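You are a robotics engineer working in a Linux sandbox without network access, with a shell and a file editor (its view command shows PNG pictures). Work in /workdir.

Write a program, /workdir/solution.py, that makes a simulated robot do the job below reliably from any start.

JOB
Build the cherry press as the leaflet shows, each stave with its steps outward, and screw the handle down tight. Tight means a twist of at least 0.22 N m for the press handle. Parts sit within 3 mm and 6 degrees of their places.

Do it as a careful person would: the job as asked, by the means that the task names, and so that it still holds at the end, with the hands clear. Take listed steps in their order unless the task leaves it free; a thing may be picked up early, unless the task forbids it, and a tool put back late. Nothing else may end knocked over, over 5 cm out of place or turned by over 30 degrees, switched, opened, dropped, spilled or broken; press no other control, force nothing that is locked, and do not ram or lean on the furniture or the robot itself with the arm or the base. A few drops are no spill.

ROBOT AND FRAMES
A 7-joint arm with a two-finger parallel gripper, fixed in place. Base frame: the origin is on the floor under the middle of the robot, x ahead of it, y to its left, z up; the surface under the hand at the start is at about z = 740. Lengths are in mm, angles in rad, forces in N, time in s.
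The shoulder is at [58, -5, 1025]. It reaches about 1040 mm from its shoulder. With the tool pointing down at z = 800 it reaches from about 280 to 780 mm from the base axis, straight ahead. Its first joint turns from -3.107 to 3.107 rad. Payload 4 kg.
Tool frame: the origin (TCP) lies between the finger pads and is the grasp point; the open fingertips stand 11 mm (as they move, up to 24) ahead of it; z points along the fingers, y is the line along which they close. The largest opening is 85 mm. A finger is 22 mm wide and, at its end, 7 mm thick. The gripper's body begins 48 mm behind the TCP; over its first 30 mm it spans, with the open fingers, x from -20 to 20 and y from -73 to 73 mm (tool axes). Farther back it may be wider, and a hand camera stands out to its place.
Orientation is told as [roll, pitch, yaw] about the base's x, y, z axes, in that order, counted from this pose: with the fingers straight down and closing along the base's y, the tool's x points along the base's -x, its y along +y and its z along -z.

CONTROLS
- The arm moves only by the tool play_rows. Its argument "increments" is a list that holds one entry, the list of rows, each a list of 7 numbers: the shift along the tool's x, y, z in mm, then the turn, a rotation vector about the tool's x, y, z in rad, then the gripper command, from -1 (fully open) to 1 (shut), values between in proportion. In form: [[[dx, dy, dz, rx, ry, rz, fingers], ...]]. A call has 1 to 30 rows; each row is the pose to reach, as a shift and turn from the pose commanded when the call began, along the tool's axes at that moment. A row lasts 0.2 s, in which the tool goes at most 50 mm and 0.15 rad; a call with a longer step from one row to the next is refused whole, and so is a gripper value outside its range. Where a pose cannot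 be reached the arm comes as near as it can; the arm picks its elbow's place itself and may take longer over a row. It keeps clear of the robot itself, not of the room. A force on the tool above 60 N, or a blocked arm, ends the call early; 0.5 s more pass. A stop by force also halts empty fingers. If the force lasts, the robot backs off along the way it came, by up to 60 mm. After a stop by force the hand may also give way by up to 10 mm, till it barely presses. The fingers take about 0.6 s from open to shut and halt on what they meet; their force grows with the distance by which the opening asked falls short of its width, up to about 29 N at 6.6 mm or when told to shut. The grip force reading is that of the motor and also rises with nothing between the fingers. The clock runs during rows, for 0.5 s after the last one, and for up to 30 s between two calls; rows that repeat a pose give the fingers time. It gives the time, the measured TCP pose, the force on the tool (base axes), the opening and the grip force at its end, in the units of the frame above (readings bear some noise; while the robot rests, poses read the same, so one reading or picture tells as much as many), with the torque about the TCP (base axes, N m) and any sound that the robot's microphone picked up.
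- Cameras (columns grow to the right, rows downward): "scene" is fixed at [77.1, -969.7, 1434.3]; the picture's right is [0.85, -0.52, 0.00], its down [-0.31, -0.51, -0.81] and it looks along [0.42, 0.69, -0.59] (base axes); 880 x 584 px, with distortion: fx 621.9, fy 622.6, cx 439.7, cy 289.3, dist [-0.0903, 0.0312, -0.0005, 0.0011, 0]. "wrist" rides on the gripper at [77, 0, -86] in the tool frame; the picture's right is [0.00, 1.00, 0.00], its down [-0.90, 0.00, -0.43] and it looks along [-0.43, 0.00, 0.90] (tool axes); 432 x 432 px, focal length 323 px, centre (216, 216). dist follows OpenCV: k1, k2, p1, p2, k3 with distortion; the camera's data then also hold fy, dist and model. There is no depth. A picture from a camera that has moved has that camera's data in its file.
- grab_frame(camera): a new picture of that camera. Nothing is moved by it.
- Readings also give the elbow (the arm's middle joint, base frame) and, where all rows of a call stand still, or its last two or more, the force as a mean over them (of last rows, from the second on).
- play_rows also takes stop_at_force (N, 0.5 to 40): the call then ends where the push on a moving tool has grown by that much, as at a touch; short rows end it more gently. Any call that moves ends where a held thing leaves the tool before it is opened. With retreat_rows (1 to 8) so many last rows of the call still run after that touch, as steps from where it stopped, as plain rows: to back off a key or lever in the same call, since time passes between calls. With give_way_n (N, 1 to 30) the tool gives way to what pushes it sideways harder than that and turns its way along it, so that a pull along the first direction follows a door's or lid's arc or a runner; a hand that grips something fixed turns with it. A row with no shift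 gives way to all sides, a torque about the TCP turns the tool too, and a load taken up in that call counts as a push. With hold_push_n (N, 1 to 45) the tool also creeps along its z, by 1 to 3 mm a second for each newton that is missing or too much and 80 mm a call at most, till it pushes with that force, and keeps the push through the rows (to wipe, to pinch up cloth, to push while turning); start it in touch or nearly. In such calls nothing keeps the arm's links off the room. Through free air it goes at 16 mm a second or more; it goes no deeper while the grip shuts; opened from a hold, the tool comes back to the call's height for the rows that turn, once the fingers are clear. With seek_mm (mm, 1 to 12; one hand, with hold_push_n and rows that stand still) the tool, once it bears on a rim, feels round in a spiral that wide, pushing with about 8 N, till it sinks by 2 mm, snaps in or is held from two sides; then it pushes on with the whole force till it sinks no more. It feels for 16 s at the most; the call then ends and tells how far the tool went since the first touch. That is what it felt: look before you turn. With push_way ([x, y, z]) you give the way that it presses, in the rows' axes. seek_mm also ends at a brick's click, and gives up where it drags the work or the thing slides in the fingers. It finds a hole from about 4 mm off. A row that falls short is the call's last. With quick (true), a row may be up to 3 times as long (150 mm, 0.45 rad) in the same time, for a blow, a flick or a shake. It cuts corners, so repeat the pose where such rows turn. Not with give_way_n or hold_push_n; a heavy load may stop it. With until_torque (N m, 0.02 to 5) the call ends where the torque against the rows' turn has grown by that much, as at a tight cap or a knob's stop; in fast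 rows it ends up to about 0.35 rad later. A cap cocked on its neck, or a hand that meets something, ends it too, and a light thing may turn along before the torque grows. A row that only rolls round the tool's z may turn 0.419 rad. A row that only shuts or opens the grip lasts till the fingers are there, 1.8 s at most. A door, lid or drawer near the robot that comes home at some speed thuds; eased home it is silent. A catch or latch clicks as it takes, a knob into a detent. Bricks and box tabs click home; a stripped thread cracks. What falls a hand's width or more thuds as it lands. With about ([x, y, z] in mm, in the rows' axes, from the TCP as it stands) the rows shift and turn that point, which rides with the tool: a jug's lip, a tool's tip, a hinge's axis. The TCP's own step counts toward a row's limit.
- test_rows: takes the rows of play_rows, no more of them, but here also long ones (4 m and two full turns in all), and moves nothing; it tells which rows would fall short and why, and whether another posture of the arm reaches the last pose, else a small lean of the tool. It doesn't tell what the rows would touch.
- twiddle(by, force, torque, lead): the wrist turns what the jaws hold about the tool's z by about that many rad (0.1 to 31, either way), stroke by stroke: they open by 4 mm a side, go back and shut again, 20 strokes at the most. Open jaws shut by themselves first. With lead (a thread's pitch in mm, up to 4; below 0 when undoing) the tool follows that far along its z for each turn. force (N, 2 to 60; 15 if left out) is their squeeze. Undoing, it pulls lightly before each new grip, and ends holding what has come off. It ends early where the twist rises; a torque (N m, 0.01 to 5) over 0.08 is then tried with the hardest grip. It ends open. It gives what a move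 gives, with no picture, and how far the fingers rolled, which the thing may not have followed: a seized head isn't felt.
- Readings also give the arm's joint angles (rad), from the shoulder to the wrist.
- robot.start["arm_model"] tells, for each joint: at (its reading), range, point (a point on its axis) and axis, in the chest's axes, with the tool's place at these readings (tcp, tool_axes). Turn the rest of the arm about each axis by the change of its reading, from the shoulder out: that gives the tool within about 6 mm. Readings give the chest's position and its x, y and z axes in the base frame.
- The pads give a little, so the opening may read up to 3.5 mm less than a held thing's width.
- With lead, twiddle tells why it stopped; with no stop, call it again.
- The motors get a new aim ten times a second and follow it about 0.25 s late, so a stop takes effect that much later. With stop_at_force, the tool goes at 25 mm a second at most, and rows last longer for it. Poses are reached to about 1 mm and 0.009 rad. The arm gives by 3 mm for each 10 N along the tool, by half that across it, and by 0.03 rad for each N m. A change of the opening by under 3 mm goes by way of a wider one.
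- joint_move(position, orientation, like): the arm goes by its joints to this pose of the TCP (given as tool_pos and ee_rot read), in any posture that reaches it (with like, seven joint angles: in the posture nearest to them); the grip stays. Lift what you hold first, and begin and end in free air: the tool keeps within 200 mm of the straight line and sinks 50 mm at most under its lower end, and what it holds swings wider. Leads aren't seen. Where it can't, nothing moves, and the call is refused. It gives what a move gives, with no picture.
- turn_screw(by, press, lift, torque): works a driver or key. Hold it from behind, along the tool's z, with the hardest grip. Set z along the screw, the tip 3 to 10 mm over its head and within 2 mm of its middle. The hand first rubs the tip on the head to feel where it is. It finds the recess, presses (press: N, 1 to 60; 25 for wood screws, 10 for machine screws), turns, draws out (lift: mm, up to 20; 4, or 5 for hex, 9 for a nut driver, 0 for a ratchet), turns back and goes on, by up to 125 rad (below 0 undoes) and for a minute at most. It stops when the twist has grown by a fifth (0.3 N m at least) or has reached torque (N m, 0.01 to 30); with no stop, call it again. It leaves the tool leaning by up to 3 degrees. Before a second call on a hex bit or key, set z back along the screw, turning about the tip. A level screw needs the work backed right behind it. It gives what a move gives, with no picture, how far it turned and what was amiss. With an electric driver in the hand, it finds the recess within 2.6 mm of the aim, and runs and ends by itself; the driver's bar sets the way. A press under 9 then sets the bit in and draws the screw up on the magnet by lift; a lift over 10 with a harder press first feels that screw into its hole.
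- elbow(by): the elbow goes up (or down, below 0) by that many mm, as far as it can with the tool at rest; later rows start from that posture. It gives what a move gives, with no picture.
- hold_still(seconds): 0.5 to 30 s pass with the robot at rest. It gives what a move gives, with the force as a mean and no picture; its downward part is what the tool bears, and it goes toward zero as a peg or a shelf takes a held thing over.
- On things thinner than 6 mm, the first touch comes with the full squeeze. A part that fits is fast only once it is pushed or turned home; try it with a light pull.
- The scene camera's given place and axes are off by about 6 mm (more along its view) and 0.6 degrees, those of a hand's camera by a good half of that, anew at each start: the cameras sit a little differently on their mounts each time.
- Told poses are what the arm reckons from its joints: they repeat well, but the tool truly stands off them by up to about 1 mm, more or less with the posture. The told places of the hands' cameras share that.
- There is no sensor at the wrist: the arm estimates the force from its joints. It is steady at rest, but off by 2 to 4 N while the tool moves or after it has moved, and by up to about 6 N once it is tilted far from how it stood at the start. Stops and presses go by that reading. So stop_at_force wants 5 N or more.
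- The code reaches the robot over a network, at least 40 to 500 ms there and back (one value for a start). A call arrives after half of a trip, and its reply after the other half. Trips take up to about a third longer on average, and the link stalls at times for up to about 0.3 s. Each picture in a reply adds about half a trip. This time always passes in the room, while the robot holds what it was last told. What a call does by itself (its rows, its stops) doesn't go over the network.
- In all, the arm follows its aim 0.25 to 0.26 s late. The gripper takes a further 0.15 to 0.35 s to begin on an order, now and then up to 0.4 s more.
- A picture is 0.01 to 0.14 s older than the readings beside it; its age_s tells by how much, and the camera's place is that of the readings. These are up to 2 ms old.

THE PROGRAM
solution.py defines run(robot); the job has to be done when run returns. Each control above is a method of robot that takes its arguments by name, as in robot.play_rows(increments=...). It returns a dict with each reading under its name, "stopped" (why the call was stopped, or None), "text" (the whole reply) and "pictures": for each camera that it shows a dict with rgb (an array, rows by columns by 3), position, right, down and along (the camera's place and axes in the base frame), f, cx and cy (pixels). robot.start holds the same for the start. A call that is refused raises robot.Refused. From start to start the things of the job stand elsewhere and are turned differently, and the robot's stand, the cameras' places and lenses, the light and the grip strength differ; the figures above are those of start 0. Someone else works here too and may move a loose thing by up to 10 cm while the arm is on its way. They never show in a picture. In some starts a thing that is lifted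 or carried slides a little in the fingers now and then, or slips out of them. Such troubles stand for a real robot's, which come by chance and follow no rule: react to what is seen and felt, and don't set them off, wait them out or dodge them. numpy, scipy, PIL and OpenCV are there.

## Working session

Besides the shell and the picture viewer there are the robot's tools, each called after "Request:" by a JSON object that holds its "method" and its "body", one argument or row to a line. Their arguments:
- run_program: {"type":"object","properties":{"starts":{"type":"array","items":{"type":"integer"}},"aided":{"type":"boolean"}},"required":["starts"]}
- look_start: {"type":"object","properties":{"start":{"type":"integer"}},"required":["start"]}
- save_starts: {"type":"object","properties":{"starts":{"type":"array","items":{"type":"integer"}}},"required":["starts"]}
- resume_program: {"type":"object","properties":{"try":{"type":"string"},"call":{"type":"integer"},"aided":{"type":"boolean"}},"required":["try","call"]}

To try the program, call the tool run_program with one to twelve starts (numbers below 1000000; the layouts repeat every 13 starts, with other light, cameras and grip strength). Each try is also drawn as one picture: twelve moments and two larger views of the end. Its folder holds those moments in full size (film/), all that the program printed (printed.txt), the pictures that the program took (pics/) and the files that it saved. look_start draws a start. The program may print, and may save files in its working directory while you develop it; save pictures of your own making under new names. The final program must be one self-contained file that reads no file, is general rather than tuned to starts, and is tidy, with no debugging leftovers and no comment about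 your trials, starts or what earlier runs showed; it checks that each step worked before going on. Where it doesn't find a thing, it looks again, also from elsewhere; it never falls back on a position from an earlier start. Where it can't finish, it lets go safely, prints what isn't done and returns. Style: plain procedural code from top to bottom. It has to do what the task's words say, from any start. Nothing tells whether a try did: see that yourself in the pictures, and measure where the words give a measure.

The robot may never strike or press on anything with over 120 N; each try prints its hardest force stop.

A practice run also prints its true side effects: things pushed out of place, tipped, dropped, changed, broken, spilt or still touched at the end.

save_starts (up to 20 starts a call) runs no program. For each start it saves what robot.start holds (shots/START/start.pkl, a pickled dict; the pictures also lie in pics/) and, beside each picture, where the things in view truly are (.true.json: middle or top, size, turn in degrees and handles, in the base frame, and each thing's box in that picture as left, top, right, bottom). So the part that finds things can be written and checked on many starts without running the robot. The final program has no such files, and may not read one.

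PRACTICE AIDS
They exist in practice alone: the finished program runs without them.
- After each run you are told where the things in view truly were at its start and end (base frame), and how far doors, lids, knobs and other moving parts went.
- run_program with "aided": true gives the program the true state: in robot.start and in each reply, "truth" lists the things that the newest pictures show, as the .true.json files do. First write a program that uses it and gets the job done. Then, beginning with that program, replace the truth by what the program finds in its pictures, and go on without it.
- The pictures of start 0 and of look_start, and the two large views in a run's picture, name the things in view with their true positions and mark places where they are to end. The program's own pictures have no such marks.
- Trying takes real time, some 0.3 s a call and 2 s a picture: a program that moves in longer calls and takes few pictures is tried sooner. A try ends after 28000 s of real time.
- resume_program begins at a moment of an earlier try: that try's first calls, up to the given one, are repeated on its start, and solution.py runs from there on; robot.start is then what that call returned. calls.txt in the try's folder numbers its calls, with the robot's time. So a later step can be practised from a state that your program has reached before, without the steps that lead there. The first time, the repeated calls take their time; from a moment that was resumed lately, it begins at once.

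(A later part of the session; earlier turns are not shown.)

Request:
{"method": "run_program", "body": {
  "starts": [193,194,195,196,197,198,199,200,201,202,203,205]
}}

```text
start 193: the program ran to its end; ended at 1766 s after 882 calls; force stops 0; side effects: none; picture: runs/029_start193/film.png
truly, at the start (base frame, mm): cherry press pan middle [486.0, 265.0, 844.0], turned -44.0 degrees; oak stave middle [555.0, 431.0, 749.0], turned -100.0 degrees; oak stave middle [443.0, 409.0, 749.0], turned 113.0 degrees; oak stave middle [160.0, 455.0, 749.0], turned -148.0 degrees; oak stave middle [153.0, 545.0, 754.0], turned -5.0 degrees; oak stave middle [510.0, 501.0, 757.0], turned -84.0 degrees; oak stave middle [487.0, 667.0, 749.0], turned 79.0 degrees; oak stave middle [345.0, 306.0, 749.0], turned 135.0 degrees; oak stave middle [620.0, 386.0, 749.0], turned -87.0 degrees; wide hoop middle [596.0, 73.0, 748.0], turned -50.0 degrees; narrow hoop middle [731.0, 167.0, 748.0], turned 135.0 degrees; pressing plunger middle [827.0, -44.0, 790.0], turned -140.0 degrees; spacer block middle [206.0, 323.0, 748.0], turned 138.0 degrees; spacer block middle [102.0, 413.0, 748.0], turned -79.0 degrees; thrust collar middle [415.0, 104.0, 746.0], turned 79.0 degrees; press handle middle [722.0, -137.0, 756.0], turned 122.0 degrees
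truly, at the end (base frame, mm): cherry press pan middle [486.0, 265.0, 844.0], turned -44.0 degrees; oak stave middle [456.0, 314.0, 845.0], turned 46.0 degrees; oak stave middle [553.0, 275.0, 844.0], turned -89.0 degrees; oak stave middle [497.0, 218.0, 844.0], turned -179.0 degrees; oak stave middle [536.0, 316.0, 845.0], turned -44.0 degrees; oak stave middle [456.0, 234.0, 845.0], turned 136.0 degrees; oak stave middle [538.0, 235.0, 844.0], turned -134.0 degrees; oak stave middle [439.0, 274.0, 844.0], turned 91.0 degrees; wide hoop middle [497.0, 275.0, 830.0], turned -44.0 degrees; narrow hoop middle [497.0, 275.0, 875.0], turned 136.0 degrees; pressing plunger middle [497.0, 275.0, 840.0], turned -90.0 degrees; spacer block middle [496.0, 275.0, 898.0], turned 136.0 degrees; spacer block middle [497.0, 275.0, 914.0], turned -134.0 degrees; thrust collar middle [496.0, 274.0, 928.0], turned 100.0 degrees; press handle middle [496.0, 275.0, 950.0], turned 127.0 degrees; stave holder middle [320.0, 487.0, 749.0], turned -45.0 degrees
The press is built and its handle is tight.

start 194: the program ran to its end; ended at 1497 s after 841 calls; force stops 0; side effects: none; picture: runs/029_start194/film.png
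truly, at the start (base frame, mm): cherry press pan middle [549.0, 393.0, 844.0], turned -49.0 degrees; oak stave middle [341.0, 797.0, 749.0], turned 150.0 degrees; oak stave middle [229.0, 392.0, 749.0], turned -117.0 degrees; oak stave middle [419.0, 471.0, 749.0], turned 135.0 degrees; oak stave middle [169.0, 700.0, 756.0], turned -64.0 degrees; oak stave middle [517.0, 701.0, 749.0], turned 117.0 degrees; oak stave middle [128.0, 644.0, 749.0], turned 152.0 degrees; oak stave middle [154.0, 461.0, 749.0], turned -40.0 degrees; oak stave middle [448.0, 227.0, 749.0], turned 111.0 degrees; wide hoop middle [582.0, 126.0, 748.0], turned -49.0 degrees; narrow hoop middle [731.0, 233.0, 748.0], turned 138.0 degrees; pressing plunger middle [915.0, 93.0, 790.0], turned 158.0 degrees; spacer block middle [307.0, 393.0, 748.0], turned -52.0 degrees; spacer block middle [140.0, 521.0, 748.0], turned 68.0 degrees; thrust collar middle [348.0, 278.0, 746.0], turned 72.0 degrees; press handle middle [780.0, -17.0, 756.0], turned -152.0 degrees
truly, at the end (base frame, mm): cherry press pan middle [550.0, 393.0, 844.0], turned -49.0 degrees; oak stave middle [530.0, 437.0, 845.0], turned 41.0 degrees; oak stave middle [556.0, 345.0, 845.0], turned 177.0 degrees; oak stave middle [488.0, 398.0, 847.0], turned 89.0 degrees; oak stave middle [517.0, 364.0, 845.0], turned 130.0 degrees; oak stave middle [683.0, 339.0, 749.0], turned 174.0 degrees; oak stave middle [564.0, 458.0, 845.0], turned -3.0 degrees; oak stave middle [596.0, 433.0, 845.0], turned -49.0 degrees; oak stave middle [586.0, 376.0, 845.0], turned -139.0 degrees; wide hoop middle [572.0, 419.0, 823.0], turned -49.0 degrees; narrow hoop middle [729.0, 230.0, 748.0], turned 141.0 degrees; pressing plunger middle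 [915.0, 93.0, 790.0], turned 158.0 degrees; spacer block middle [307.0, 393.0, 748.0], turned -52.0 degrees; spacer block middle [140.0, 521.0, 748.0], turned 68.0 degrees; thrust collar middle [348.0, 278.0, 746.0], turned 72.0 degrees; press handle middle [780.0, -17.0, 756.0], turned -152.0 degrees
The wide hoop slipped out of the fingers.
Not done: these parts are not in place: stave, stave, stave, stave, stave, wide hoop, narrow hoop, plunger, block, block, collar, handle

start 195: the program ran to its end; ended at 1785 s after 934 calls; force stops 0; side effects: none; picture: runs/029_start195/film.png
truly, at the start (base frame, mm): cherry press pan middle [592.0, -177.0, 844.0], turned 87.0 degrees; oak stave middle [455.0, 108.0, 747.0], turned 154.0 degrees; oak stave middle [771.0, -98.0, 749.0], turned 105.0 degrees; oak stave middle [783.0, 82.0, 749.0], turned 43.0 degrees; oak stave middle [485.0, 33.0, 749.0], turned 13.0 degrees; oak stave middle [466.0, 166.0, 763.0], turned -16.0 degrees; oak stave middle [665.0, 247.0, 749.0], turned -113.0 degrees; oak stave middle [830.0, 86.0, 757.0], turned -59.0 degrees; oak stave middle [423.0, -117.0, 749.0], turned -93.0 degrees; wide hoop middle [433.0, -476.0, 748.0], turned 70.0 degrees; narrow hoop middle [645.0, -380.0, 748.0], turned -90.0 degrees; pressing plunger middle [724.0, -582.0, 790.0], turned -76.0 degrees; spacer block middle [387.0, 131.0, 748.0], turned 178.0 degrees; spacer block middle [492.0, 317.0, 748.0], turned -156.0 degrees; thrust collar middle [411.0, -260.0, 746.0], turned -64.0 degrees; press handle middle [553.0, -671.0, 756.0], turned 128.0 degrees
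truly, at the end (base frame, mm): cherry press pan middle [592.0, -177.0, 844.0], turned 87.0 degrees; oak stave middle [616.0, -219.0, 844.0], turned -139.0 degrees; oak stave middle [540.0, -134.0, 844.0], turned 42.0 degrees; oak stave middle [582.0, -119.0, 844.0], turned -3.0 degrees; oak stave middle [521.0, -174.0, 845.0], turned 87.0 degrees; oak stave middle [575.0, -233.0, 844.0], turned 177.0 degrees; oak stave middle [535.0, -214.0, 844.0], turned 132.0 degrees; oak stave middle [635.0, -180.0, 845.0], turned -93.0 degrees; wide hoop middle [578.0, -176.0, 830.0], turned 87.0 degrees; narrow hoop middle [578.0, -176.0, 875.0], turned -93.0 degrees; pressing plunger middle [578.0, -177.0, 840.0], turned 7.0 degrees; spacer block middle [578.0, -176.0, 898.0], turned 87.0 degrees; spacer block middle [578.0, -177.0, 914.0], turned 177.0 degrees; thrust collar middle [577.0, -176.0, 928.0], turned -42.0 degrees; press handle middle [578.0, -176.0, 950.0], turned -159.0 degrees; stave holder middle [653.0, 66.0, 749.0], turned -87.0 degrees
The press is built and its handle is tight.

start 196: the program ran to its end; ended at 1699 s after 955 calls; force stops 0; side effects: none; picture: runs/029_start196/film.png
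truly, at the start (base frame, mm): cherry press pan middle [689.0, 55.0, 844.0], turned -89.0 degrees; oak stave middle [908.0, 347.0, 749.0], turned -24.0 degrees; oak stave middle [581.0, 319.0, 759.0], turned 160.0 degrees; oak stave middle [685.0, 459.0, 749.0], turned -104.0 degrees; oak stave middle [717.0, 190.0, 749.0], turned -92.0 degrees; oak stave middle [738.0, 495.0, 749.0], turned -109.0 degrees; oak stave middle [578.0, 260.0, 749.0], turned -13.0 degrees; oak stave middle [468.0, 262.0, 749.0], turned -165.0 degrees; oak stave middle [649.0, 223.0, 767.0], turned 171.0 degrees; wide hoop middle [568.0, -169.0, 748.0], turned 2.0 degrees; narrow hoop middle [765.0, -152.0, 748.0], turned -96.0 degrees; pressing plunger middle [701.0, -338.0, 790.0], turned 111.0 degrees; spacer block middle [512.0, 143.0, 748.0], turned -152.0 degrees; spacer block middle [549.0, 445.0, 748.0], turned 69.0 degrees; thrust collar middle [501.0, -38.0, 746.0], turned -72.0 degrees; press handle middle [574.0, -483.0, 756.0], turned -29.0 degrees
truly, at the end (base frame, mm): cherry press pan middle [689.0, 55.0, 844.0], turned -89.0 degrees; oak stave middle [662.0, 95.0, 844.0], turned 46.0 degrees; oak stave middle [701.0, 112.0, 845.0], turned 1.0 degrees; oak stave middle [663.0, 15.0, 844.0], turned 136.0 degrees; oak stave middle [741.0, 97.0, 844.0], turned -43.0 degrees; oak stave middle [744.0, 16.0, 844.0], turned -134.0 degrees; oak stave middle [760.0, 57.0, 845.0], turned -88.0 degrees; oak stave middle [705.0, -1.0, 844.0], turned -178.0 degrees; oak stave middle [646.0, 55.0, 845.0], turned 91.0 degrees; wide hoop middle [703.0, 55.0, 830.0], turned 91.0 degrees; narrow hoop middle [704.0, 55.0, 875.0], turned -89.0 degrees; pressing plunger middle [703.0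, 56.0, 840.0], turned 135.0 degrees; spacer block middle [703.0, 56.0, 898.0], turned -89.0 degrees; spacer block middle [704.0, 56.0, 914.0], turned 1.0 degrees; thrust collar middle [703.0, 56.0, 928.0], turned -70.0 degrees; press handle middle [703.0, 56.0, 950.0], turned 25.0 degrees
The press is built and its handle is tight.

start 197: the program ran to its end; ended at 2195 s after 982 calls; force stops 0; side effects: none; picture: runs/029_start197/film.png
truly, at the start (base frame, mm): cherry press pan middle [466.0, 366.0, 844.0], turned -41.0 degrees; oak stave middle [44.0, 483.0, 749.0], turned -71.0 degrees; oak stave middle [578.0, 523.0, 749.0], turned 79.0 degrees; oak stave middle [314.0, 794.0, 749.0], turned 102.0 degrees; oak stave middle [472.0, 591.0, 749.0], turned -30.0 degrees; oak stave middle [121.0, 497.0, 760.0], turned -36.0 degrees; oak stave middle [59.0, 677.0, 749.0], turned 36.0 degrees; oak stave middle [176.0, 349.0, 749.0], turned -70.0 degrees; oak stave middle [472.0, 512.0, 749.0], turned 77.0 degrees; wide hoop middle [542.0, 127.0, 748.0], turned -30.0 degrees; narrow hoop middle [657.0, 264.0, 748.0], turned -46.0 degrees; pressing plunger middle [848.0, 186.0, 790.0], turned -123.0 degrees; spacer block middle [234.0, 447.0, 748.0], turned -38.0 degrees; spacer block middle [125.0, 449.0, 748.0], turned 146.0 degrees; thrust collar middle [326.0, 261.0, 746.0], turned -29.0 degrees; press handle middle [733.0, -17.0, 756.0], turned 97.0 degrees
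truly, at the end (base frame, mm): cherry press pan middle [465.0, 366.0, 844.0], turned -41.0 degrees; oak stave middle [512.0, 418.0, 845.0], turned -41.0 degrees; oak stave middle [471.0, 433.0, 844.0], turned 3.0 degrees; oak stave middle [531.0, 380.0, 844.0], turned -86.0 degrees; oak stave middle [478.0, 319.0, 844.0], turned -176.0 degrees; oak stave middle [437.0, 333.0, 845.0], turned 138.0 degrees; oak stave middle [518.0, 339.0, 844.0], turned -131.0 degrees; oak stave middle [432.0, 414.0, 844.0], turned 48.0 degrees; oak stave middle [418.0, 373.0, 844.0], turned 93.0 degrees; wide hoop middle [475.0, 376.0, 830.0], turned -42.0 degrees; narrow hoop middle [475.0, 376.0, 875.0], turned -42.0 degrees; pressing plunger middle [475.0, 377.0, 840.0], turned -67.0 degrees; spacer block middle [474.0, 376.0, 914.0], turned -131.0 degrees; spacer block middle [475.0, 377.0, 898.0], turned 139.0 degrees; thrust collar middle [474.0, 377.0, 928.0], turned -36.0 degrees; press handle middle [475.0, 376.0, 950.0], turned 103.0 degrees
The block slipped out of the fingers.
The press is built and its handle is tight.

start 198: the program ran to its end; ended at 1998 s after 1064 calls; force stops 0; side effects: none; picture: runs/029_start198/film.png
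truly, at the start (base frame, mm): cherry press pan middle [520.0, 238.0, 844.0], turned -45.0 degrees; oak stave middle [126.0, 344.0, 749.0], turned -108.0 degrees; oak stave middle [618.0, 371.0, 749.0], turned -25.0 degrees; oak stave middle [226.0, 603.0, 749.0], turned -148.0 degrees; oak stave middle [584.0, 484.0, 755.0], turned -147.0 degrees; oak stave middle [283.0, 617.0, 757.0], turned 77.0 degrees; oak stave middle [405.0, 139.0, 749.0], turned -20.0 degrees; oak stave middle [578.0, 444.0, 749.0], turned 150.0 degrees; oak stave middle [576.0, 60.0, 749.0], turned -16.0 degrees; wide hoop middle [663.0, -76.0, 748.0], turned 127.0 degrees; narrow hoop middle [745.0, 135.0, 748.0], turned -126.0 degrees; pressing plunger middle [847.0, 19.0, 790.0], turned 86.0 degrees; spacer block middle [260.0, 259.0, 748.0], turned 11.0 degrees; spacer block middle [144.0, 430.0, 748.0], turned 60.0 degrees; thrust collar middle [370.0, 145.0, 746.0], turned 118.0 degrees; press handle middle [812.0, -188.0, 756.0], turned 120.0 degrees
truly, at the end (base frame, mm): cherry press pan middle [520.0, 238.0, 844.0], turned -45.0 degrees; oak stave middle [570.0, 208.0, 845.0], turned -134.0 degrees; oak stave middle [490.0, 287.0, 844.0], turned 45.0 degrees; oak stave middle [474.0, 248.0, 844.0], turned 90.0 degrees; oak stave middle [531.0, 190.0, 844.0], turned -180.0 degrees; oak stave middle [570.0, 288.0, 845.0], turned -45.0 degrees; oak stave middle [530.0, 305.0, 844.0], turned -1.0 degrees; oak stave middle [587.0, 248.0, 844.0], turned -90.0 degrees; oak stave middle [490.0, 207.0, 845.0], turned 135.0 degrees; wide hoop middle [529.0, 247.0, 830.0], turned 135.0 degrees; narrow hoop middle [531.0, 248.0, 875.0], turned -45.0 degrees; pressing plunger middle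 [531.0, 248.0, 840.0], turned 137.0 degrees; spacer block middle [530.0, 248.0, 898.0], turned -45.0 degrees; spacer block middle [531.0, 247.0, 914.0], turned 45.0 degrees; thrust collar middle [531.0, 247.0, 928.0], turned 119.0 degrees; press handle middle [530.0, 248.0, 950.0], turned 131.0 degrees
The stave slipped out of the fingers.
The plunger slipped out of the fingers.
The press is built and its handle is tight.

start 199: the program ran to its end; ended at 1654 s after 867 calls; force stops 0; side effects: none; picture: runs/029_start199/film.png
truly, at the start (base frame, mm): cherry press pan middle [492.0, -40.0, 844.0], turned -90.0 degrees; oak stave middle [616.0, 411.0, 749.0], turned 91.0 degrees; oak stave middle [401.0, 40.0, 749.0], turned -4.0 degrees; oak stave middle [750.0, 157.0, 749.0], turned 5.0 degrees; oak stave middle [668.0, 262.0, 757.0], turned -42.0 degrees; oak stave middle [537.0, 342.0, 759.0], turned 165.0 degrees; oak stave middle [699.0, 183.0, 747.0], turned -169.0 degrees; oak stave middle [323.0, 225.0, 749.0], turned -93.0 degrees; oak stave middle [711.0, -36.0, 749.0], turned -44.0 degrees; wide hoop middle [368.0, -309.0, 748.0], turned -6.0 degrees; narrow hoop middle [569.0, -323.0, 748.0], turned -80.0 degrees; pressing plunger middle [556.0, -559.0, 790.0], turned 53.0 degrees; spacer block middle [321.0, 53.0, 748.0], turned -164.0 degrees; spacer block middle [329.0, 308.0, 748.0], turned 65.0 degrees; thrust collar middle [298.0, -73.0, 746.0], turned 80.0 degrees; press handle middle [412.0, -573.0, 756.0], turned -136.0 degrees
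truly, at the end (base frame, mm): cherry press pan middle [492.0, -40.0, 844.0], turned -90.0 degrees; oak stave middle [450.0, -39.0, 845.0], turned 90.0 degrees; oak stave middle [506.0, 18.0, 844.0], turned 0.0 degrees; oak stave middle [563.0, -40.0, 845.0], turned -90.0 degrees; oak stave middle [507.0, -96.0, 844.0], turned -179.0 degrees; oak stave middle [547.0, -79.0, 844.0], turned -134.0 degrees; oak stave middle [466.0, 1.0, 844.0], turned 45.0 degrees; oak stave middle [467.0, -80.0, 844.0], turned 136.0 degrees; wide hoop middle [505.0, -40.0, 830.0], turned 90.0 degrees; narrow hoop middle [506.0, -39.0, 875.0], turned -90.0 degrees; pressing plunger middle [506.0, -39.0, 840.0], turned 140.0 degrees; spacer block middle [507.0, -40.0, 914.0], turned -179.0 degrees; spacer block middle [507.0, -38.0, 898.0], turned 91.0 degrees; thrust collar middle [507.0, -40.0, 928.0], turned 86.0 degrees; press handle middle [506.0, -39.0, 950.0], turned -124.0 degrees; stave holder middle [520.0, 220.0, 749.0], turned -90.0 degrees
The press is built and its handle is tight.

start 200: the program ran to its end; ended at 1791 s after 1002 calls; force stops 0; side effects: none; picture: runs/029_start200/film.png
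truly, at the start (base frame, mm): cherry press pan middle [381.0, -388.0, 844.0], turned -135.0 degrees; oak stave middle [370.0, -271.0, 749.0], turned -58.0 degrees; oak stave middle [644.0, -350.0, 758.0], turned -149.0 degrees; oak stave middle [503.0, -302.0, 761.0], turned 138.0 degrees; oak stave middle [742.0, -331.0, 749.0], turned -80.0 degrees; oak stave middle [411.0, -83.0, 749.0], turned 107.0 degrees; oak stave middle [757.0, -218.0, 749.0], turned 111.0 degrees; oak stave middle [575.0, -450.0, 749.0], turned -114.0 degrees; oak stave middle [258.0, -281.0, 749.0], turned 118.0 degrees; wide hoop middle [145.0, -446.0, 748.0], turned -25.0 degrees; narrow hoop middle [272.0, -589.0, 748.0], turned -137.0 degrees; pressing plunger middle [124.0, -767.0, 790.0], turned -71.0 degrees; spacer block middle [436.0, -153.0, 748.0], turned -132.0 degrees; spacer block middle [581.0, -24.0, 748.0], turned 22.0 degrees; thrust collar middle [368.0, -195.0, 746.0], turned -53.0 degrees; press handle middle [-4.0, -577.0, 756.0], turned 39.0 degrees
truly, at the end (base frame, mm): cherry press pan middle [381.0, -388.0, 844.0], turned -135.0 degrees; oak stave middle [391.0, -342.0, 844.0], turned -1.0 degrees; oak stave middle [430.0, -439.0, 845.0], turned -135.0 degrees; oak stave middle [350.0, -358.0, 845.0], turned 44.0 degrees; oak stave middle [390.0, -456.0, 844.0], turned 180.0 degrees; oak stave middle [350.0, -439.0, 844.0], turned 135.0 degrees; oak stave middle [334.0, -398.0, 844.0], turned 89.0 degrees; oak stave middle [447.0, -399.0, 844.0], turned -90.0 degrees; oak stave middle [431.0, -359.0, 844.0], turned -45.0 degrees; wide hoop middle [390.0, -399.0, 830.0], turned 45.0 degrees; narrow hoop middle [390.0, -399.0, 875.0], turned -135.0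 degrees; pressing plunger middle [390.0, -398.0, 840.0], turned -5.0 degrees; spacer block middle [390.0, -399.0, 914.0], turned 135.0 degrees; spacer block middle [390.0, -399.0, 898.0], turned 45.0 degrees; thrust collar middle [390.0, -399.0, 928.0], turned -83.0 degrees; press handle middle [390.0, -398.0, 950.0], turned 162.0 degrees
The stave slipped out of the fingers.
The stave slipped out of the fingers.
The stave slipped out of the fingers.
The wide hoop slipped out of the fingers.
The handle slipped out of the fingers.
The handle slipped out of the fingers.
The press is built and its handle is tight.

start 201: the program ran to its end; ended at 1844 s after 1043 calls; force stops 0; side effects: none; picture: runs/029_start201/film.png
truly, at the start (base frame, mm): cherry press pan middle [450.0, 379.0, 844.0], turned -45.0 degrees; oak stave middle [437.0, 545.0, 749.0], turned -32.0 degrees; oak stave middle [311.0, 782.0, 749.0], turned 110.0 degrees; oak stave middle [130.0, 711.0, 749.0], turned -43.0 degrees; oak stave middle [325.0, 451.0, 749.0], turned -45.0 degrees; oak stave middle [605.0, 569.0, 749.0], turned 13.0 degrees; oak stave middle [201.0, 401.0, 749.0], turned -92.0 degrees; oak stave middle [206.0, 478.0, 749.0], turned -157.0 degrees; oak stave middle [601.0, 441.0, 752.0], turned -42.0 degrees; wide hoop middle [505.0, 176.0, 748.0], turned -138.0 degrees; narrow hoop middle [739.0, 244.0, 748.0], turned 140.0 degrees; pressing plunger middle [725.0, -78.0, 790.0], turned -123.0 degrees; spacer block middle [323.0, 292.0, 748.0], turned 145.0 degrees; spacer block middle [92.0, 550.0, 748.0], turned -149.0 degrees; thrust collar middle [100.0, 436.0, 746.0], turned 0.0 degrees; press handle middle [622.0, 40.0, 756.0],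 turned -121.0 degrees
truly, at the end (base frame, mm): cherry press pan middle [450.0, 379.0, 844.0], turned -45.0 degrees; oak stave middle [459.0, 332.0, 844.0], turned 180.0 degrees; oak stave middle [500.0, 429.0, 845.0], turned -45.0 degrees; oak stave middle [402.0, 390.0, 844.0], turned 90.0 degrees; oak stave middle [516.0, 389.0, 844.0], turned -90.0 degrees; oak stave middle [460.0, 446.0, 844.0], turned 0.0 degrees; oak stave middle [500.0, 348.0, 844.0], turned -135.0 degrees; oak stave middle [420.0, 429.0, 845.0], turned 46.0 degrees; oak stave middle [419.0, 349.0, 845.0], turned 135.0 degrees; wide hoop middle [460.0, 388.0, 830.0], turned -45.0 degrees; narrow hoop middle [460.0, 388.0, 875.0], turned 135.0 degrees; pressing plunger middle [460.0, 388.0, 840.0], turned -46.0 degrees; spacer block middle [461.0, 389.0, 914.0], turned -135.0 degrees; spacer block middle [460.0, 390.0, 898.0], turned 135.0 degrees; thrust collar middle [460.0, 389.0, 928.0], turned -39.0 degrees; press handle middle [460.0, 389.0, 950.0], turned -109.0 degrees
The stave slipped out of the fingers.
The narrow hoop slipped out of the fingers.
The press is built and its handle is tight.

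start 202: the program ran to its end; ended at 1706 s after 855 calls; force stops 0; side effects: none; picture: runs/029_start202/film.png
truly, at the start (base frame, mm): cherry press pan middle [561.0, 281.0, 844.0], turned -138.0 degrees; oak stave middle [366.0, 107.0, 749.0], turned 29.0 degrees; oak stave middle [530.0, 443.0, 747.0], turned 152.0 degrees; oak stave middle [297.0, 267.0, 749.0], turned -91.0 degrees; oak stave middle [146.0, 322.0, 749.0], turned 102.0 degrees; oak stave middle [451.0, 534.0, 747.0], turned -138.0 degrees; oak stave middle [169.0, 517.0, 749.0], turned 45.0 degrees; oak stave middle [575.0, 438.0, 747.0], turned -38.0 degrees; oak stave middle [217.0, 238.0, 749.0], turned 49.0 degrees; wide hoop middle [541.0, 13.0, 748.0], turned -45.0 degrees; narrow hoop middle [707.0, 123.0, 748.0], turned 62.0 degrees; pressing plunger middle [880.0, -20.0, 790.0], turned -166.0 degrees; spacer block middle [407.0, 206.0, 748.0], turned -49.0 degrees; spacer block middle [242.0, 390.0, 748.0], turned -48.0 degrees; thrust collar middle [410.0, 109.0, 746.0], turned 12.0 degrees; press handle middle [805.0, -85.0, 756.0], turned 130.0 degrees
truly, at the end (base frame, mm): cherry press pan middle [561.0, 281.0, 844.0], turned -138.0 degrees; oak stave middle [532.0, 313.0, 845.0], turned 42.0 degrees; oak stave middle [627.0, 268.0, 844.0], turned -93.0 degrees; oak stave middle [514.0, 275.0, 844.0], turned 87.0 degrees; oak stave middle [608.0, 228.0, 845.0], turned -138.0 degrees; oak stave middle [573.0, 328.0, 844.0], turned -3.0 degrees; oak stave middle [528.0, 233.0, 845.0], turned 132.0 degrees; oak stave middle [567.0, 215.0, 844.0], turned 177.0 degrees; oak stave middle [613.0, 309.0, 844.0], turned -48.0 degrees; wide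 hoop middle [571.0, 272.0, 830.0], turned -138.0 degrees; narrow hoop middle [571.0, 271.0, 875.0], turned 42.0 degrees; pressing plunger middle [571.0, 272.0, 840.0], turned -148.0 degrees; spacer block middle [570.0, 272.0, 914.0], turned -49.0 degrees; spacer block middle [571.0, 272.0, 898.0], turned -138.0 degrees; thrust collar middle [570.0, 272.0, 928.0], turned 21.0 degrees; press handle middle [570.0, 271.0, 950.0], turned 125.0 degrees
The press is built and its handle is tight.

start 203: the program ran to its end; ended at 1598 s after 902 calls; force stops 0; side effects: none; picture: runs/029_start203/film.png
truly, at the start (base frame, mm): cherry press pan middle [535.0, 380.0, 844.0], turned -34.0 degrees; oak stave middle [196.0, 370.0, 749.0], turned 104.0 degrees; oak stave middle [272.0, 286.0, 749.0], turned 66.0 degrees; oak stave middle [431.0, 250.0, 749.0], turned 97.0 degrees; oak stave middle [476.0, 200.0, 749.0], turned -65.0 degrees; oak stave middle [217.0, 487.0, 749.0], turned 49.0 degrees; oak stave middle [433.0, 709.0, 749.0], turned 169.0 degrees; oak stave middle [345.0, 256.0, 749.0], turned 150.0 degrees; oak stave middle [164.0, 627.0, 749.0], turned 95.0 degrees; wide hoop middle [781.0, -33.0, 748.0], turned 30.0 degrees; narrow hoop middle [725.0, 239.0, 748.0], turned -41.0 degrees; pressing plunger middle [962.0, 73.0, 790.0], turned 43.0 degrees; spacer block middle [318.0, 334.0, 748.0], turned 104.0 degrees; spacer block middle [135.0, 444.0, 748.0], turned 76.0 degrees; thrust collar middle [572.0, 121.0, 746.0], turned 32.0 degrees; press handle middle [546.0, 180.0, 756.0], turned 46.0 degrees
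truly, at the end (base frame, mm): cherry press pan middle [535.0, 380.0, 844.0], turned -34.0 degrees; oak stave middle [497.0, 424.0, 845.0], turned 55.0 degrees; oak stave middle [590.0, 359.0, 844.0], turned -124.0 degrees; oak stave middle [553.0, 336.0, 844.0], turned -170.0 degrees; oak stave middle [511.0, 344.0, 845.0], turned 146.0 degrees; oak stave middle [487.0, 381.0, 844.0], turned 101.0 degrees; oak stave middle [576.0, 438.0, 845.0], turned -34.0 degrees; oak stave middle [533.0, 448.0, 844.0], turned 10.0 degrees; oak stave middle [599.0, 402.0, 844.0], turned -80.0 degrees; wide hoop middle [543.0, 391.0, 830.0], turned -35.0 degrees; narrow hoop middle [543.0, 391.0, 875.0], turned -34.0 degrees; pressing plunger middle [543.0, 391.0, 840.0], turned 136.0 degrees; spacer block middle [543.0, 392.0, 914.0], turned 56.0 degrees; spacer block middle [542.0, 392.0, 898.0], turned -35.0 degrees; thrust collar middle [543.0, 391.0, 928.0], turned 54.0 degrees; press handle middle [543.0, 392.0, 950.0], turned 80.0 degrees
The press is built and its handle is tight.

start 205: the program ran to its end; ended at 2500 s after 1140 calls; force stops 0; side effects: none; picture: runs/029_start205/film.png
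truly, at the start (base frame, mm): cherry press pan middle [628.0, -110.0, 844.0], turned -49.0 degrees; oak stave middle [932.0, 115.0, 749.0], turned 36.0 degrees; oak stave middle [902.0, -88.0, 749.0], turned 125.0 degrees; oak stave middle [741.0, -224.0, 749.0], turned 133.0 degrees; oak stave middle [942.0, 197.0, 749.0], turned 25.0 degrees; oak stave middle [566.0, 181.0, 749.0], turned -139.0 degrees; oak stave middle [510.0, 130.0, 749.0], turned 15.0 degrees; oak stave middle [639.0, 136.0, 749.0], turned 135.0 degrees; oak stave middle [435.0, -8.0, 749.0], turned 81.0 degrees; wide hoop middle [316.0, -209.0, 748.0], turned 51.0 degrees; narrow hoop middle [503.0, -315.0, 748.0], turned -68.0 degrees; pressing plunger middle [412.0, -479.0, 790.0], turned 147.0 degrees; spacer block middle [589.0, 60.0, 748.0], turned 23.0 degrees; spacer block middle [703.0, 233.0, 748.0], turned 11.0 degrees; thrust collar middle [776.0, 277.0, 746.0], turned -145.0 degrees; press handle middle [158.0, -418.0, 756.0], turned -11.0 degrees
truly, at the end (base frame, mm): cherry press pan middle [628.0, -110.0, 844.0], turned -49.0 degrees; oak stave middle [642.0, -44.0, 844.0], turned -4.0 degrees; oak stave middle [680.0, -63.0, 845.0], turned -49.0 degrees; oak stave middle [581.0, -98.0, 844.0], turned 86.0 degrees; oak stave middle [635.0, -158.0, 844.0], turned 177.0 degrees; oak stave middle [600.0, -58.0, 844.0], turned 41.0 degrees; oak stave middle [676.0, -144.0, 845.0], turned -138.0 degrees; oak stave middle [695.0, -105.0, 844.0], turned -94.0 degrees; oak stave middle [595.0, -139.0, 845.0], turned 131.0 degrees; wide hoop middle [637.0, -101.0, 830.0], turned 131.0 degrees; narrow hoop middle [637.0, -101.0, 875.0], turned -49.0 degrees; pressing plunger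 middle [638.0, -101.0, 840.0], turned -176.0 degrees; spacer block middle [637.0, -101.0, 898.0], turned -49.0 degrees; spacer block middle [637.0, -101.0, 914.0], turned 41.0 degrees; thrust collar middle [638.0, -101.0, 928.0], turned -172.0 degrees; press handle middle [639.0, -101.0, 950.0], turned 39.0 degrees
The stave slipped out of the fingers.
The press is built and its handle is tight.
```

```bash
cd /workdir; ls; ls runs | tail -15; cmp solution.py /tmp/solution_final_029.py && echo same; cat runs/029_start194/printed.txt
```

```text
dev
lay
pics
runs
shots
solution.py
src
start0
v
028_start189
028_start191
028_start192
029_start193
029_start194
029_start195
029_start196
029_start197
029_start198
029_start199
029_start200
029_start201
029_start202
029_start203
029_start205
same
The wide hoop slipped out of the fingers.
Not done: these parts are not in place: stave, stave, stave, stave, stave, wide hoop, narrow hoop, plunger, block, block, collar, handle
```

View /workdir/runs/029_start194/film.png

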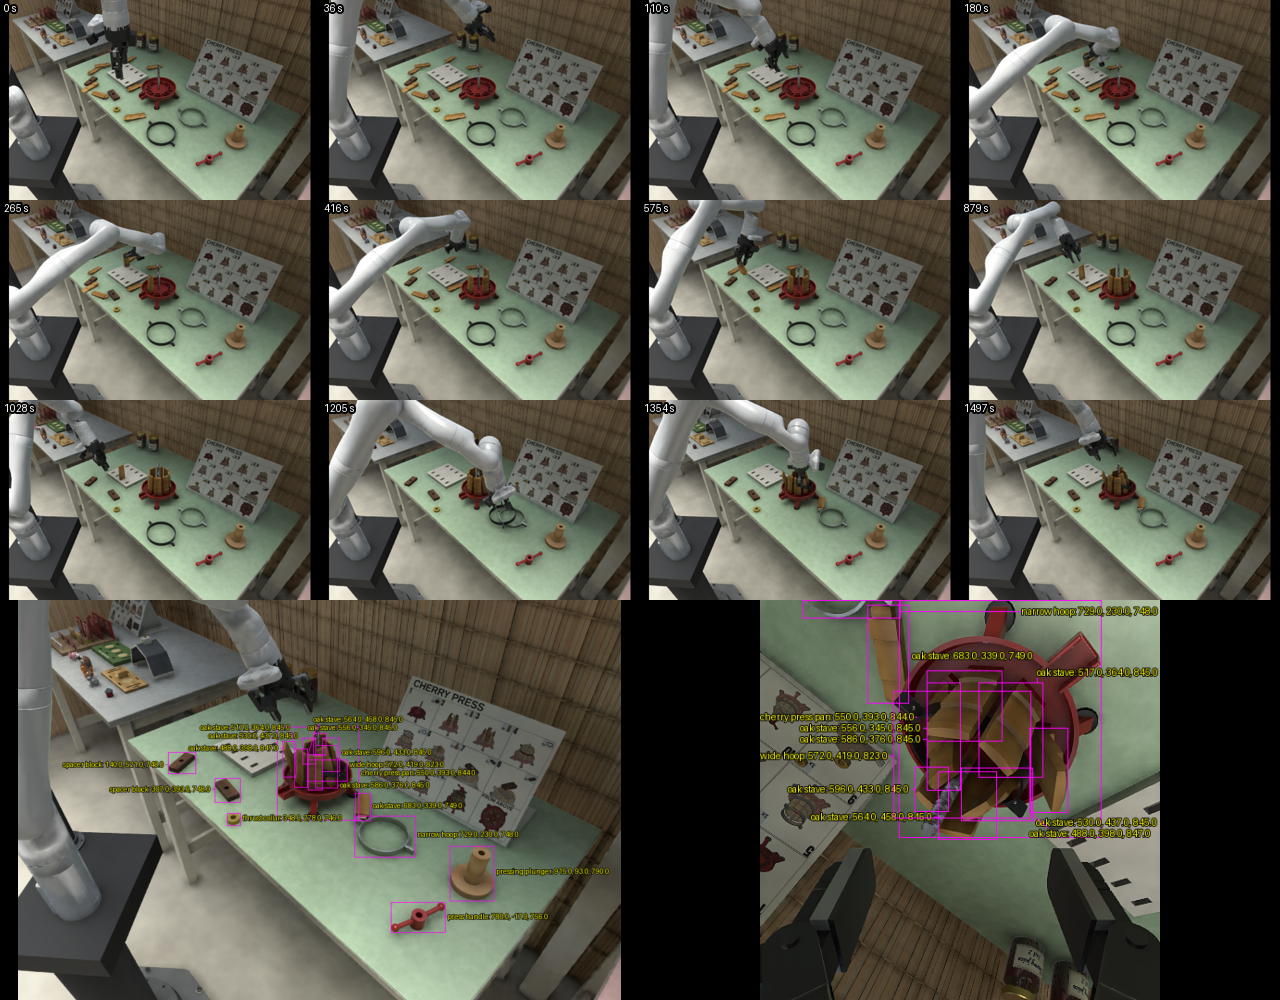

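```bash
cd /workdir; cat /tmp/seq.py; ls runs/029_start194; awk '{print}' runs/029_start194/calls.txt | tail -150 | cut -c1-200 | head -150
```

```text
import json,glob,numpy as np,cv2,sys
d=sys.argv[1]
fs=sorted(glob.glob(f'{d}/pics/*_wrist.png'),key=lambda f:int(f.split('/')[-1].split('_')[0]))
calls=[l.split() for l in open(d+'/calls.txt') if 'grab_frame' in l]
print(len(fs),len(calls))
fs=fs[-len(calls):]
t0,t1=float(sys.argv[2]),float(sys.argv[3]);ims=[]
for f,c in zip(fs,calls):
    if t0<=float(c[1])<=t1:
        im=cv2.resize(cv2.imread(f),None,fx=.5,fy=.5,interpolation=cv2.INTER_AREA);cv2.putText(im,f"{f.split('/')[-1].split('_')[0]} c{c[0]} {float(c[1]):.0f}s",(3,14),0,.45,(0,0,255),1);ims.append(im)
n=8
while len(ims)%n: ims.append(ims[0]*0)
cv2.imwrite('v/seq.png',np.vstack([np.hstack(ims[k:k+n]) for k in range(0,len(ims),n)]));print(len(ims))
calls.txt
film
film.png
pics
printed.txt
solution.py
689 1232.8 s play_rows
690 1235.7 s joint_move
691 1240.4 s joint_move
692 1245.3 s joint_move
693 1247.6 s joint_move
694 1247.6 s grab_frame
695 1251.4 s joint_move
696 1253.3 s play_rows
697 1255.6 s joint_move
698 1255.7 s grab_frame
699 1258.7 s joint_move
700 1258.7 s grab_frame
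701 1263.6 s joint_move
702 1263.6 s grab_frame
703 1269.0 s joint_move
704 1269.1 s grab_frame
705 1271.3 s joint_move
706 1271.4 s grab_frame
707 1273.8 s play_rows
708 1278.1 s joint_move
709 1279.4 s play_rows
710 1279.5 s grab_frame
711 1282.8 s play_rows
712 1282.9 s grab_frame
713 1287.8 s joint_move
714 1287.9 s grab_frame
715 1290.7 s play_rows
716 1290.8 s grab_frame
717 1292.5 s joint_move
718 1292.6 s grab_frame
719 1295.5 s play_rows
720 1295.5 s grab_frame
721 1297.3 s joint_move
722 1297.4 s grab_frame
723 1300.2 s play_rows
724 1300.5 s grab_frame
725 1302.3 s joint_move
726 1302.3 s grab_frame
727 1305.2 s play_rows
728 1305.4 s grab_frame
729 1307.1 s joint_move
730 1307.2 s grab_frame
731 1310.0 s play_rows
732 1310.1 s grab_frame
733 1311.9 s joint_move
734 1312.0 s grab_frame
735 1314.8 s play_rows
736 1314.9 s grab_frame
737 1325.4 s play_rows
738 1327.8 s joint_move
739 1327.9 s grab_frame
740 1330.7 s joint_move
741 1330.8 s grab_frame
742 1333.8 s joint_move
743 1336.8 s joint_move
744 1336.8 s grab_frame
745 1341.5 s joint_move
746 1341.6 s grab_frame
747 1344.3 s joint_move
748 1344.4 s grab_frame
749 1346.0 s play_rows
750 1350.6 s joint_move
751 1350.7 s grab_frame
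752 1353.8 s play_rows
753 1353.8 s grab_frame
754 1356.6 s joint_move
755 1356.7 s grab_frame
756 1358.4 s joint_move
757 1358.4 s grab_frame
758 1361.2 s play_rows
759 1361.3 s grab_frame
760 1363.0 s joint_move
761 1363.1 s grab_frame
762 1366.0 s play_rows
763 1366.0 s grab_frame
764 1367.7 s joint_move
765 1367.7 s grab_frame
766 1370.5 s play_rows
767 1370.6 s grab_frame
768 1372.2 s joint_move
769 1372.3 s grab_frame
770 1375.1 s play_rows
771 1375.2 s grab_frame
772 1376.9 s joint_move
773 1376.9 s grab_frame
774 1379.8 s play_rows
775 1379.8 s grab_frame
776 1387.5 s play_rows
777 1389.9 s joint_move
778 1389.9 s grab_frame
779 1392.8 s joint_move
780 1392.8 s grab_frame
781 1395.9 s joint_move
782 1398.8 s joint_move
783 1398.8 s grab_frame
784 1403.5 s joint_move
785 1403.5 s grab_frame
786 1406.3 s joint_move
787 1406.3 s grab_frame
788 1408.1 s play_rows
789 1412.7 s joint_move
790 1412.8 s grab_frame
791 1415.9 s play_rows
792 1416.0 s grab_frame
793 1418.8 s joint_move
794 1418.8 s grab_frame
795 1421.7 s play_rows
796 1421.7 s grab_frame
797 1423.4 s joint_move
798 1423.4 s grab_frame
799 1426.2 s play_rows
800 1426.3 s grab_frame
801 1428.2 s joint_move
802 1428.3 s grab_frame
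803 1431.3 s play_rows
804 1431.3 s grab_frame
805 1433.7 s joint_move
806 1433.8 s grab_frame
807 1437.4 s play_rows
808 1437.4 s grab_frame
809 1439.2 s joint_move
810 1439.3 s grab_frame
811 1442.9 s play_rows
812 1443.0 s grab_frame
813 1445.4 s joint_move
814 1445.5 s grab_frame
815 1449.0 s play_rows
816 1449.1 s grab_frame
817 1457.8 s play_rows
818 1460.3 s joint_move
819 1460.4 s grab_frame
820 1463.3 s joint_move
821 1463.4 s grab_frame
822 1465.9 s joint_move
823 1468.2 s joint_move
824 1468.3 s grab_frame
825 1471.6 s joint_move
826 1473.5 s joint_move
827 1473.6 s grab_frame
828 1476.2 s joint_move
829 1476.2 s grab_frame
830 1480.4 s joint_move
831 1481.8 s play_rows
832 1481.8 s grab_frame
833 1486.2 s play_rows
834 1486.2 s grab_frame
835 1489.6 s joint_move
836 1489.7 s grab_frame
837 1497.0 s joint_move
838 1497.1 s grab_frame
```

```bash
cd /workdir; cat src/90_main.py
```

```text
# ---------------------------------------------------------------- the job

STEPS = ["stave"] * 8 + ["wide hoop", "narrow hoop", "plunger", "block", "block", "collar", "handle"]


def checkpoint():
    pass


def choose(kind):
    """The loose part of a kind that is best taken next: one already on its way, else a high one that can be gripped."""
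    def rank(item):
        cloud = around(cloud_without(item), middle_of(item))
        free = any(check_grasp(item, grasp, cloud) and grasp["entry"]["cost"] < 2.5 for grasp in grasps_of(item))
        return (30 * item.get("failures", 0) - 100 * item.get("moved", False) - 45 * free - middle_of(item)[2]
                + 200 * max(0, 0.65 - item["edges"]))
    return min(loose(kind), key=rank, default=None)


def put_down():
    """Lowers whatever is held till it rests on something, and lets go of it."""
    if S["held"]:
        creep([(shift(z=TABLE - S["tool"][2, 3]) @ S["aim"], 5)], 8)
        let_go(dict(opening=S["opening"] + 12, way=(0, 0, 45)))


def set_aside():
    """Stands the held part in the rack or lays it on the table. Gives that goal and the way out, or None."""
    item, cloud = S["held"], cloud_without()
    item["pose"] = S["tool"] @ S["in hand"]
    onward = rack_goals(cloud) if item["kind"] == "stave" else press_goals(item["kind"])
    goals = table_goals(item, cloud, onward)
    attitude = frame(*item["pose"][:3, :3].T)
    places = [apply(target["pose"], item["model"]["middle"]) for target in goals[::12]]
    anyhow = [goal(laid(item["kind"], attitude, place, yaw * DEG, lift), 0, rule_for_table, None)
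              for place in places for yaw in range(0, 360, 45) for lift in (0, 8)]
    for choice in (onward if item["kind"] == "stave" else [], goals, anyhow):
        target, leave = deliver(choice)
        if target:
            return target, leave
    put_down()
    return None, None


def advance(item):
    """Makes one move with a loose part: into the press if that can be done."""
    plan, on_spindle = plan_for(item), length((middle_of(item) - S["pan"]["pose"][:3, 3])[:2]) < 4
    report("plan", item, plan and ((plan["goal"]["fixture"] or {}).get("kind"), plan["grasp"]["way"]["name"], plan["cost"]))
    item["failures"] = item.get("failures", 0) + 1
    if item["kind"] == "handle" and on_spindle:
        S["tight"] = screw_down(item)
        return
    if plan is None or len(item.get("missed", [])) >= 3:
        item["missed"] = []
        nudge(item)
        return
    target, leave = deliver(plan["goals"]) if pick(item, plan["grasp"]) else (None, None)
    if target is None and S["held"]:
        report("aside")
        target, leave = set_aside()
    if target is None:
        if all(item is not other for other in S["things"]):
            recover(item["kind"], apply(S["tool"] @ S["in hand"], item["model"]["middle"]))
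    elif item["kind"] == "handle" and target["fixture"]:
        checkpoint()
        S["tight"] = screw_down(item)
    else:
        let_go(leave)
        item.update(moved=True, sure=target["fixture"] is S["rack"])
        if target["fixture"]:
            item["pose"] = target["fixture"]["pose"] @ target["seat"]
        if target["fixture"] is S["pan"]:
            seen = refit(item, snapshot(), leeway((2, 2, 2), (0.05, 0.05, 0.05)))
            report("left", seen, middle_of(seen) - middle_of(item), rotation_vector(inverse(item["pose"]) @ seen["pose"]) / DEG, is_at(seen, item["pose"]))
            claim_seat(item, seen)


def build_in(kind):
    """Gets one part of a kind into the press. Tells whether that worked."""
    surveys, count = [0.17, 0.08, 0.25], len(built())
    for _ in range(22):
        checkpoint()
        item = choose(kind)
        if item is None or item.get("failures", 0) > 10:
            if not surveys:
                break
            take_stock(surveys.pop(0))
            if not loose(kind):
                recover(kind, middle_of(S["rack"]))
        elif not (item.pop("sure", False) or inspect(item)):
            recover(kind, middle_of(item))
        elif "seat" not in item:
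            advance(item)
        if len(built()) > count:
            return True
    return False


def steps_left():
    steps = list(STEPS)
    for item in built():
        steps.remove(item["kind"])
    return steps


def build_press():
    """Follows the leaflet. The staves are checked again before the hoops close them in, and the whole at the end."""
    for _ in range(2 * len(STEPS)):
        if not steps_left() or not build_in(steps_left()[0]):
            break
        if steps_left()[:1] == ["wide hoop"]:
            check_press()
    check_press()


def run(robot):
    begin(robot)
    try:
        if any(take_stock(offset) for offset in (0, 0.17, 0.08)):
            build_press()
    except robot.Refused as refusal:
        print("The robot refused a move:", refusal)
        put_down()
    back_out(max(48, S["opening"]))
    if steps_left():
        print("Not done: these parts are not in place:", ", ".join(steps_left()))
    elif not S["tight"]:
        print("Not done: the handle is on the spindle, but not tight.")
    else:
        print("The press is built and its handle is tight.")
```

```bash
cd /workdir; sed -n 655,692p runs/029_start194/calls.txt | tr '\n' ';'; python3 /tmp/seq.py runs/029_start194 1170 1345
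```

```text
655 1169.0 s play_rows;656 1170.7 s play_rows;657 1170.8 s grab_frame;658 1173.8 s joint_move;659 1173.8 s grab_frame;660 1178.4 s joint_move;661 1178.4 s grab_frame;662 1181.9 s play_rows;663 1189.5 s joint_move;664 1190.4 s play_rows;665 1190.5 s grab_frame;666 1193.3 s play_rows;667 1194.7 s play_rows;668 1196.2 s play_rows;669 1197.6 s play_rows;670 1198.6 s play_rows;671 1200.0 s play_rows;672 1201.9 s play_rows;673 1201.9 s grab_frame;674 1204.6 s joint_move;675 1204.8 s grab_frame;676 1207.2 s play_rows;677 1212.4 s joint_move;678 1217.5 s joint_move;679 1218.5 s play_rows;680 1218.6 s grab_frame;681 1221.4 s play_rows;682 1223.0 s play_rows;683 1224.7 s play_rows;684 1224.8 s grab_frame;685 1226.0 s play_rows;686 1228.8 s joint_move;687 1230.8 s joint_move;688 1230.8 s grab_frame;689 1232.8 s play_rows;690 1235.7 s joint_move;691 1240.4 s joint_move;692 1245.3 s joint_move;252 255
40
```

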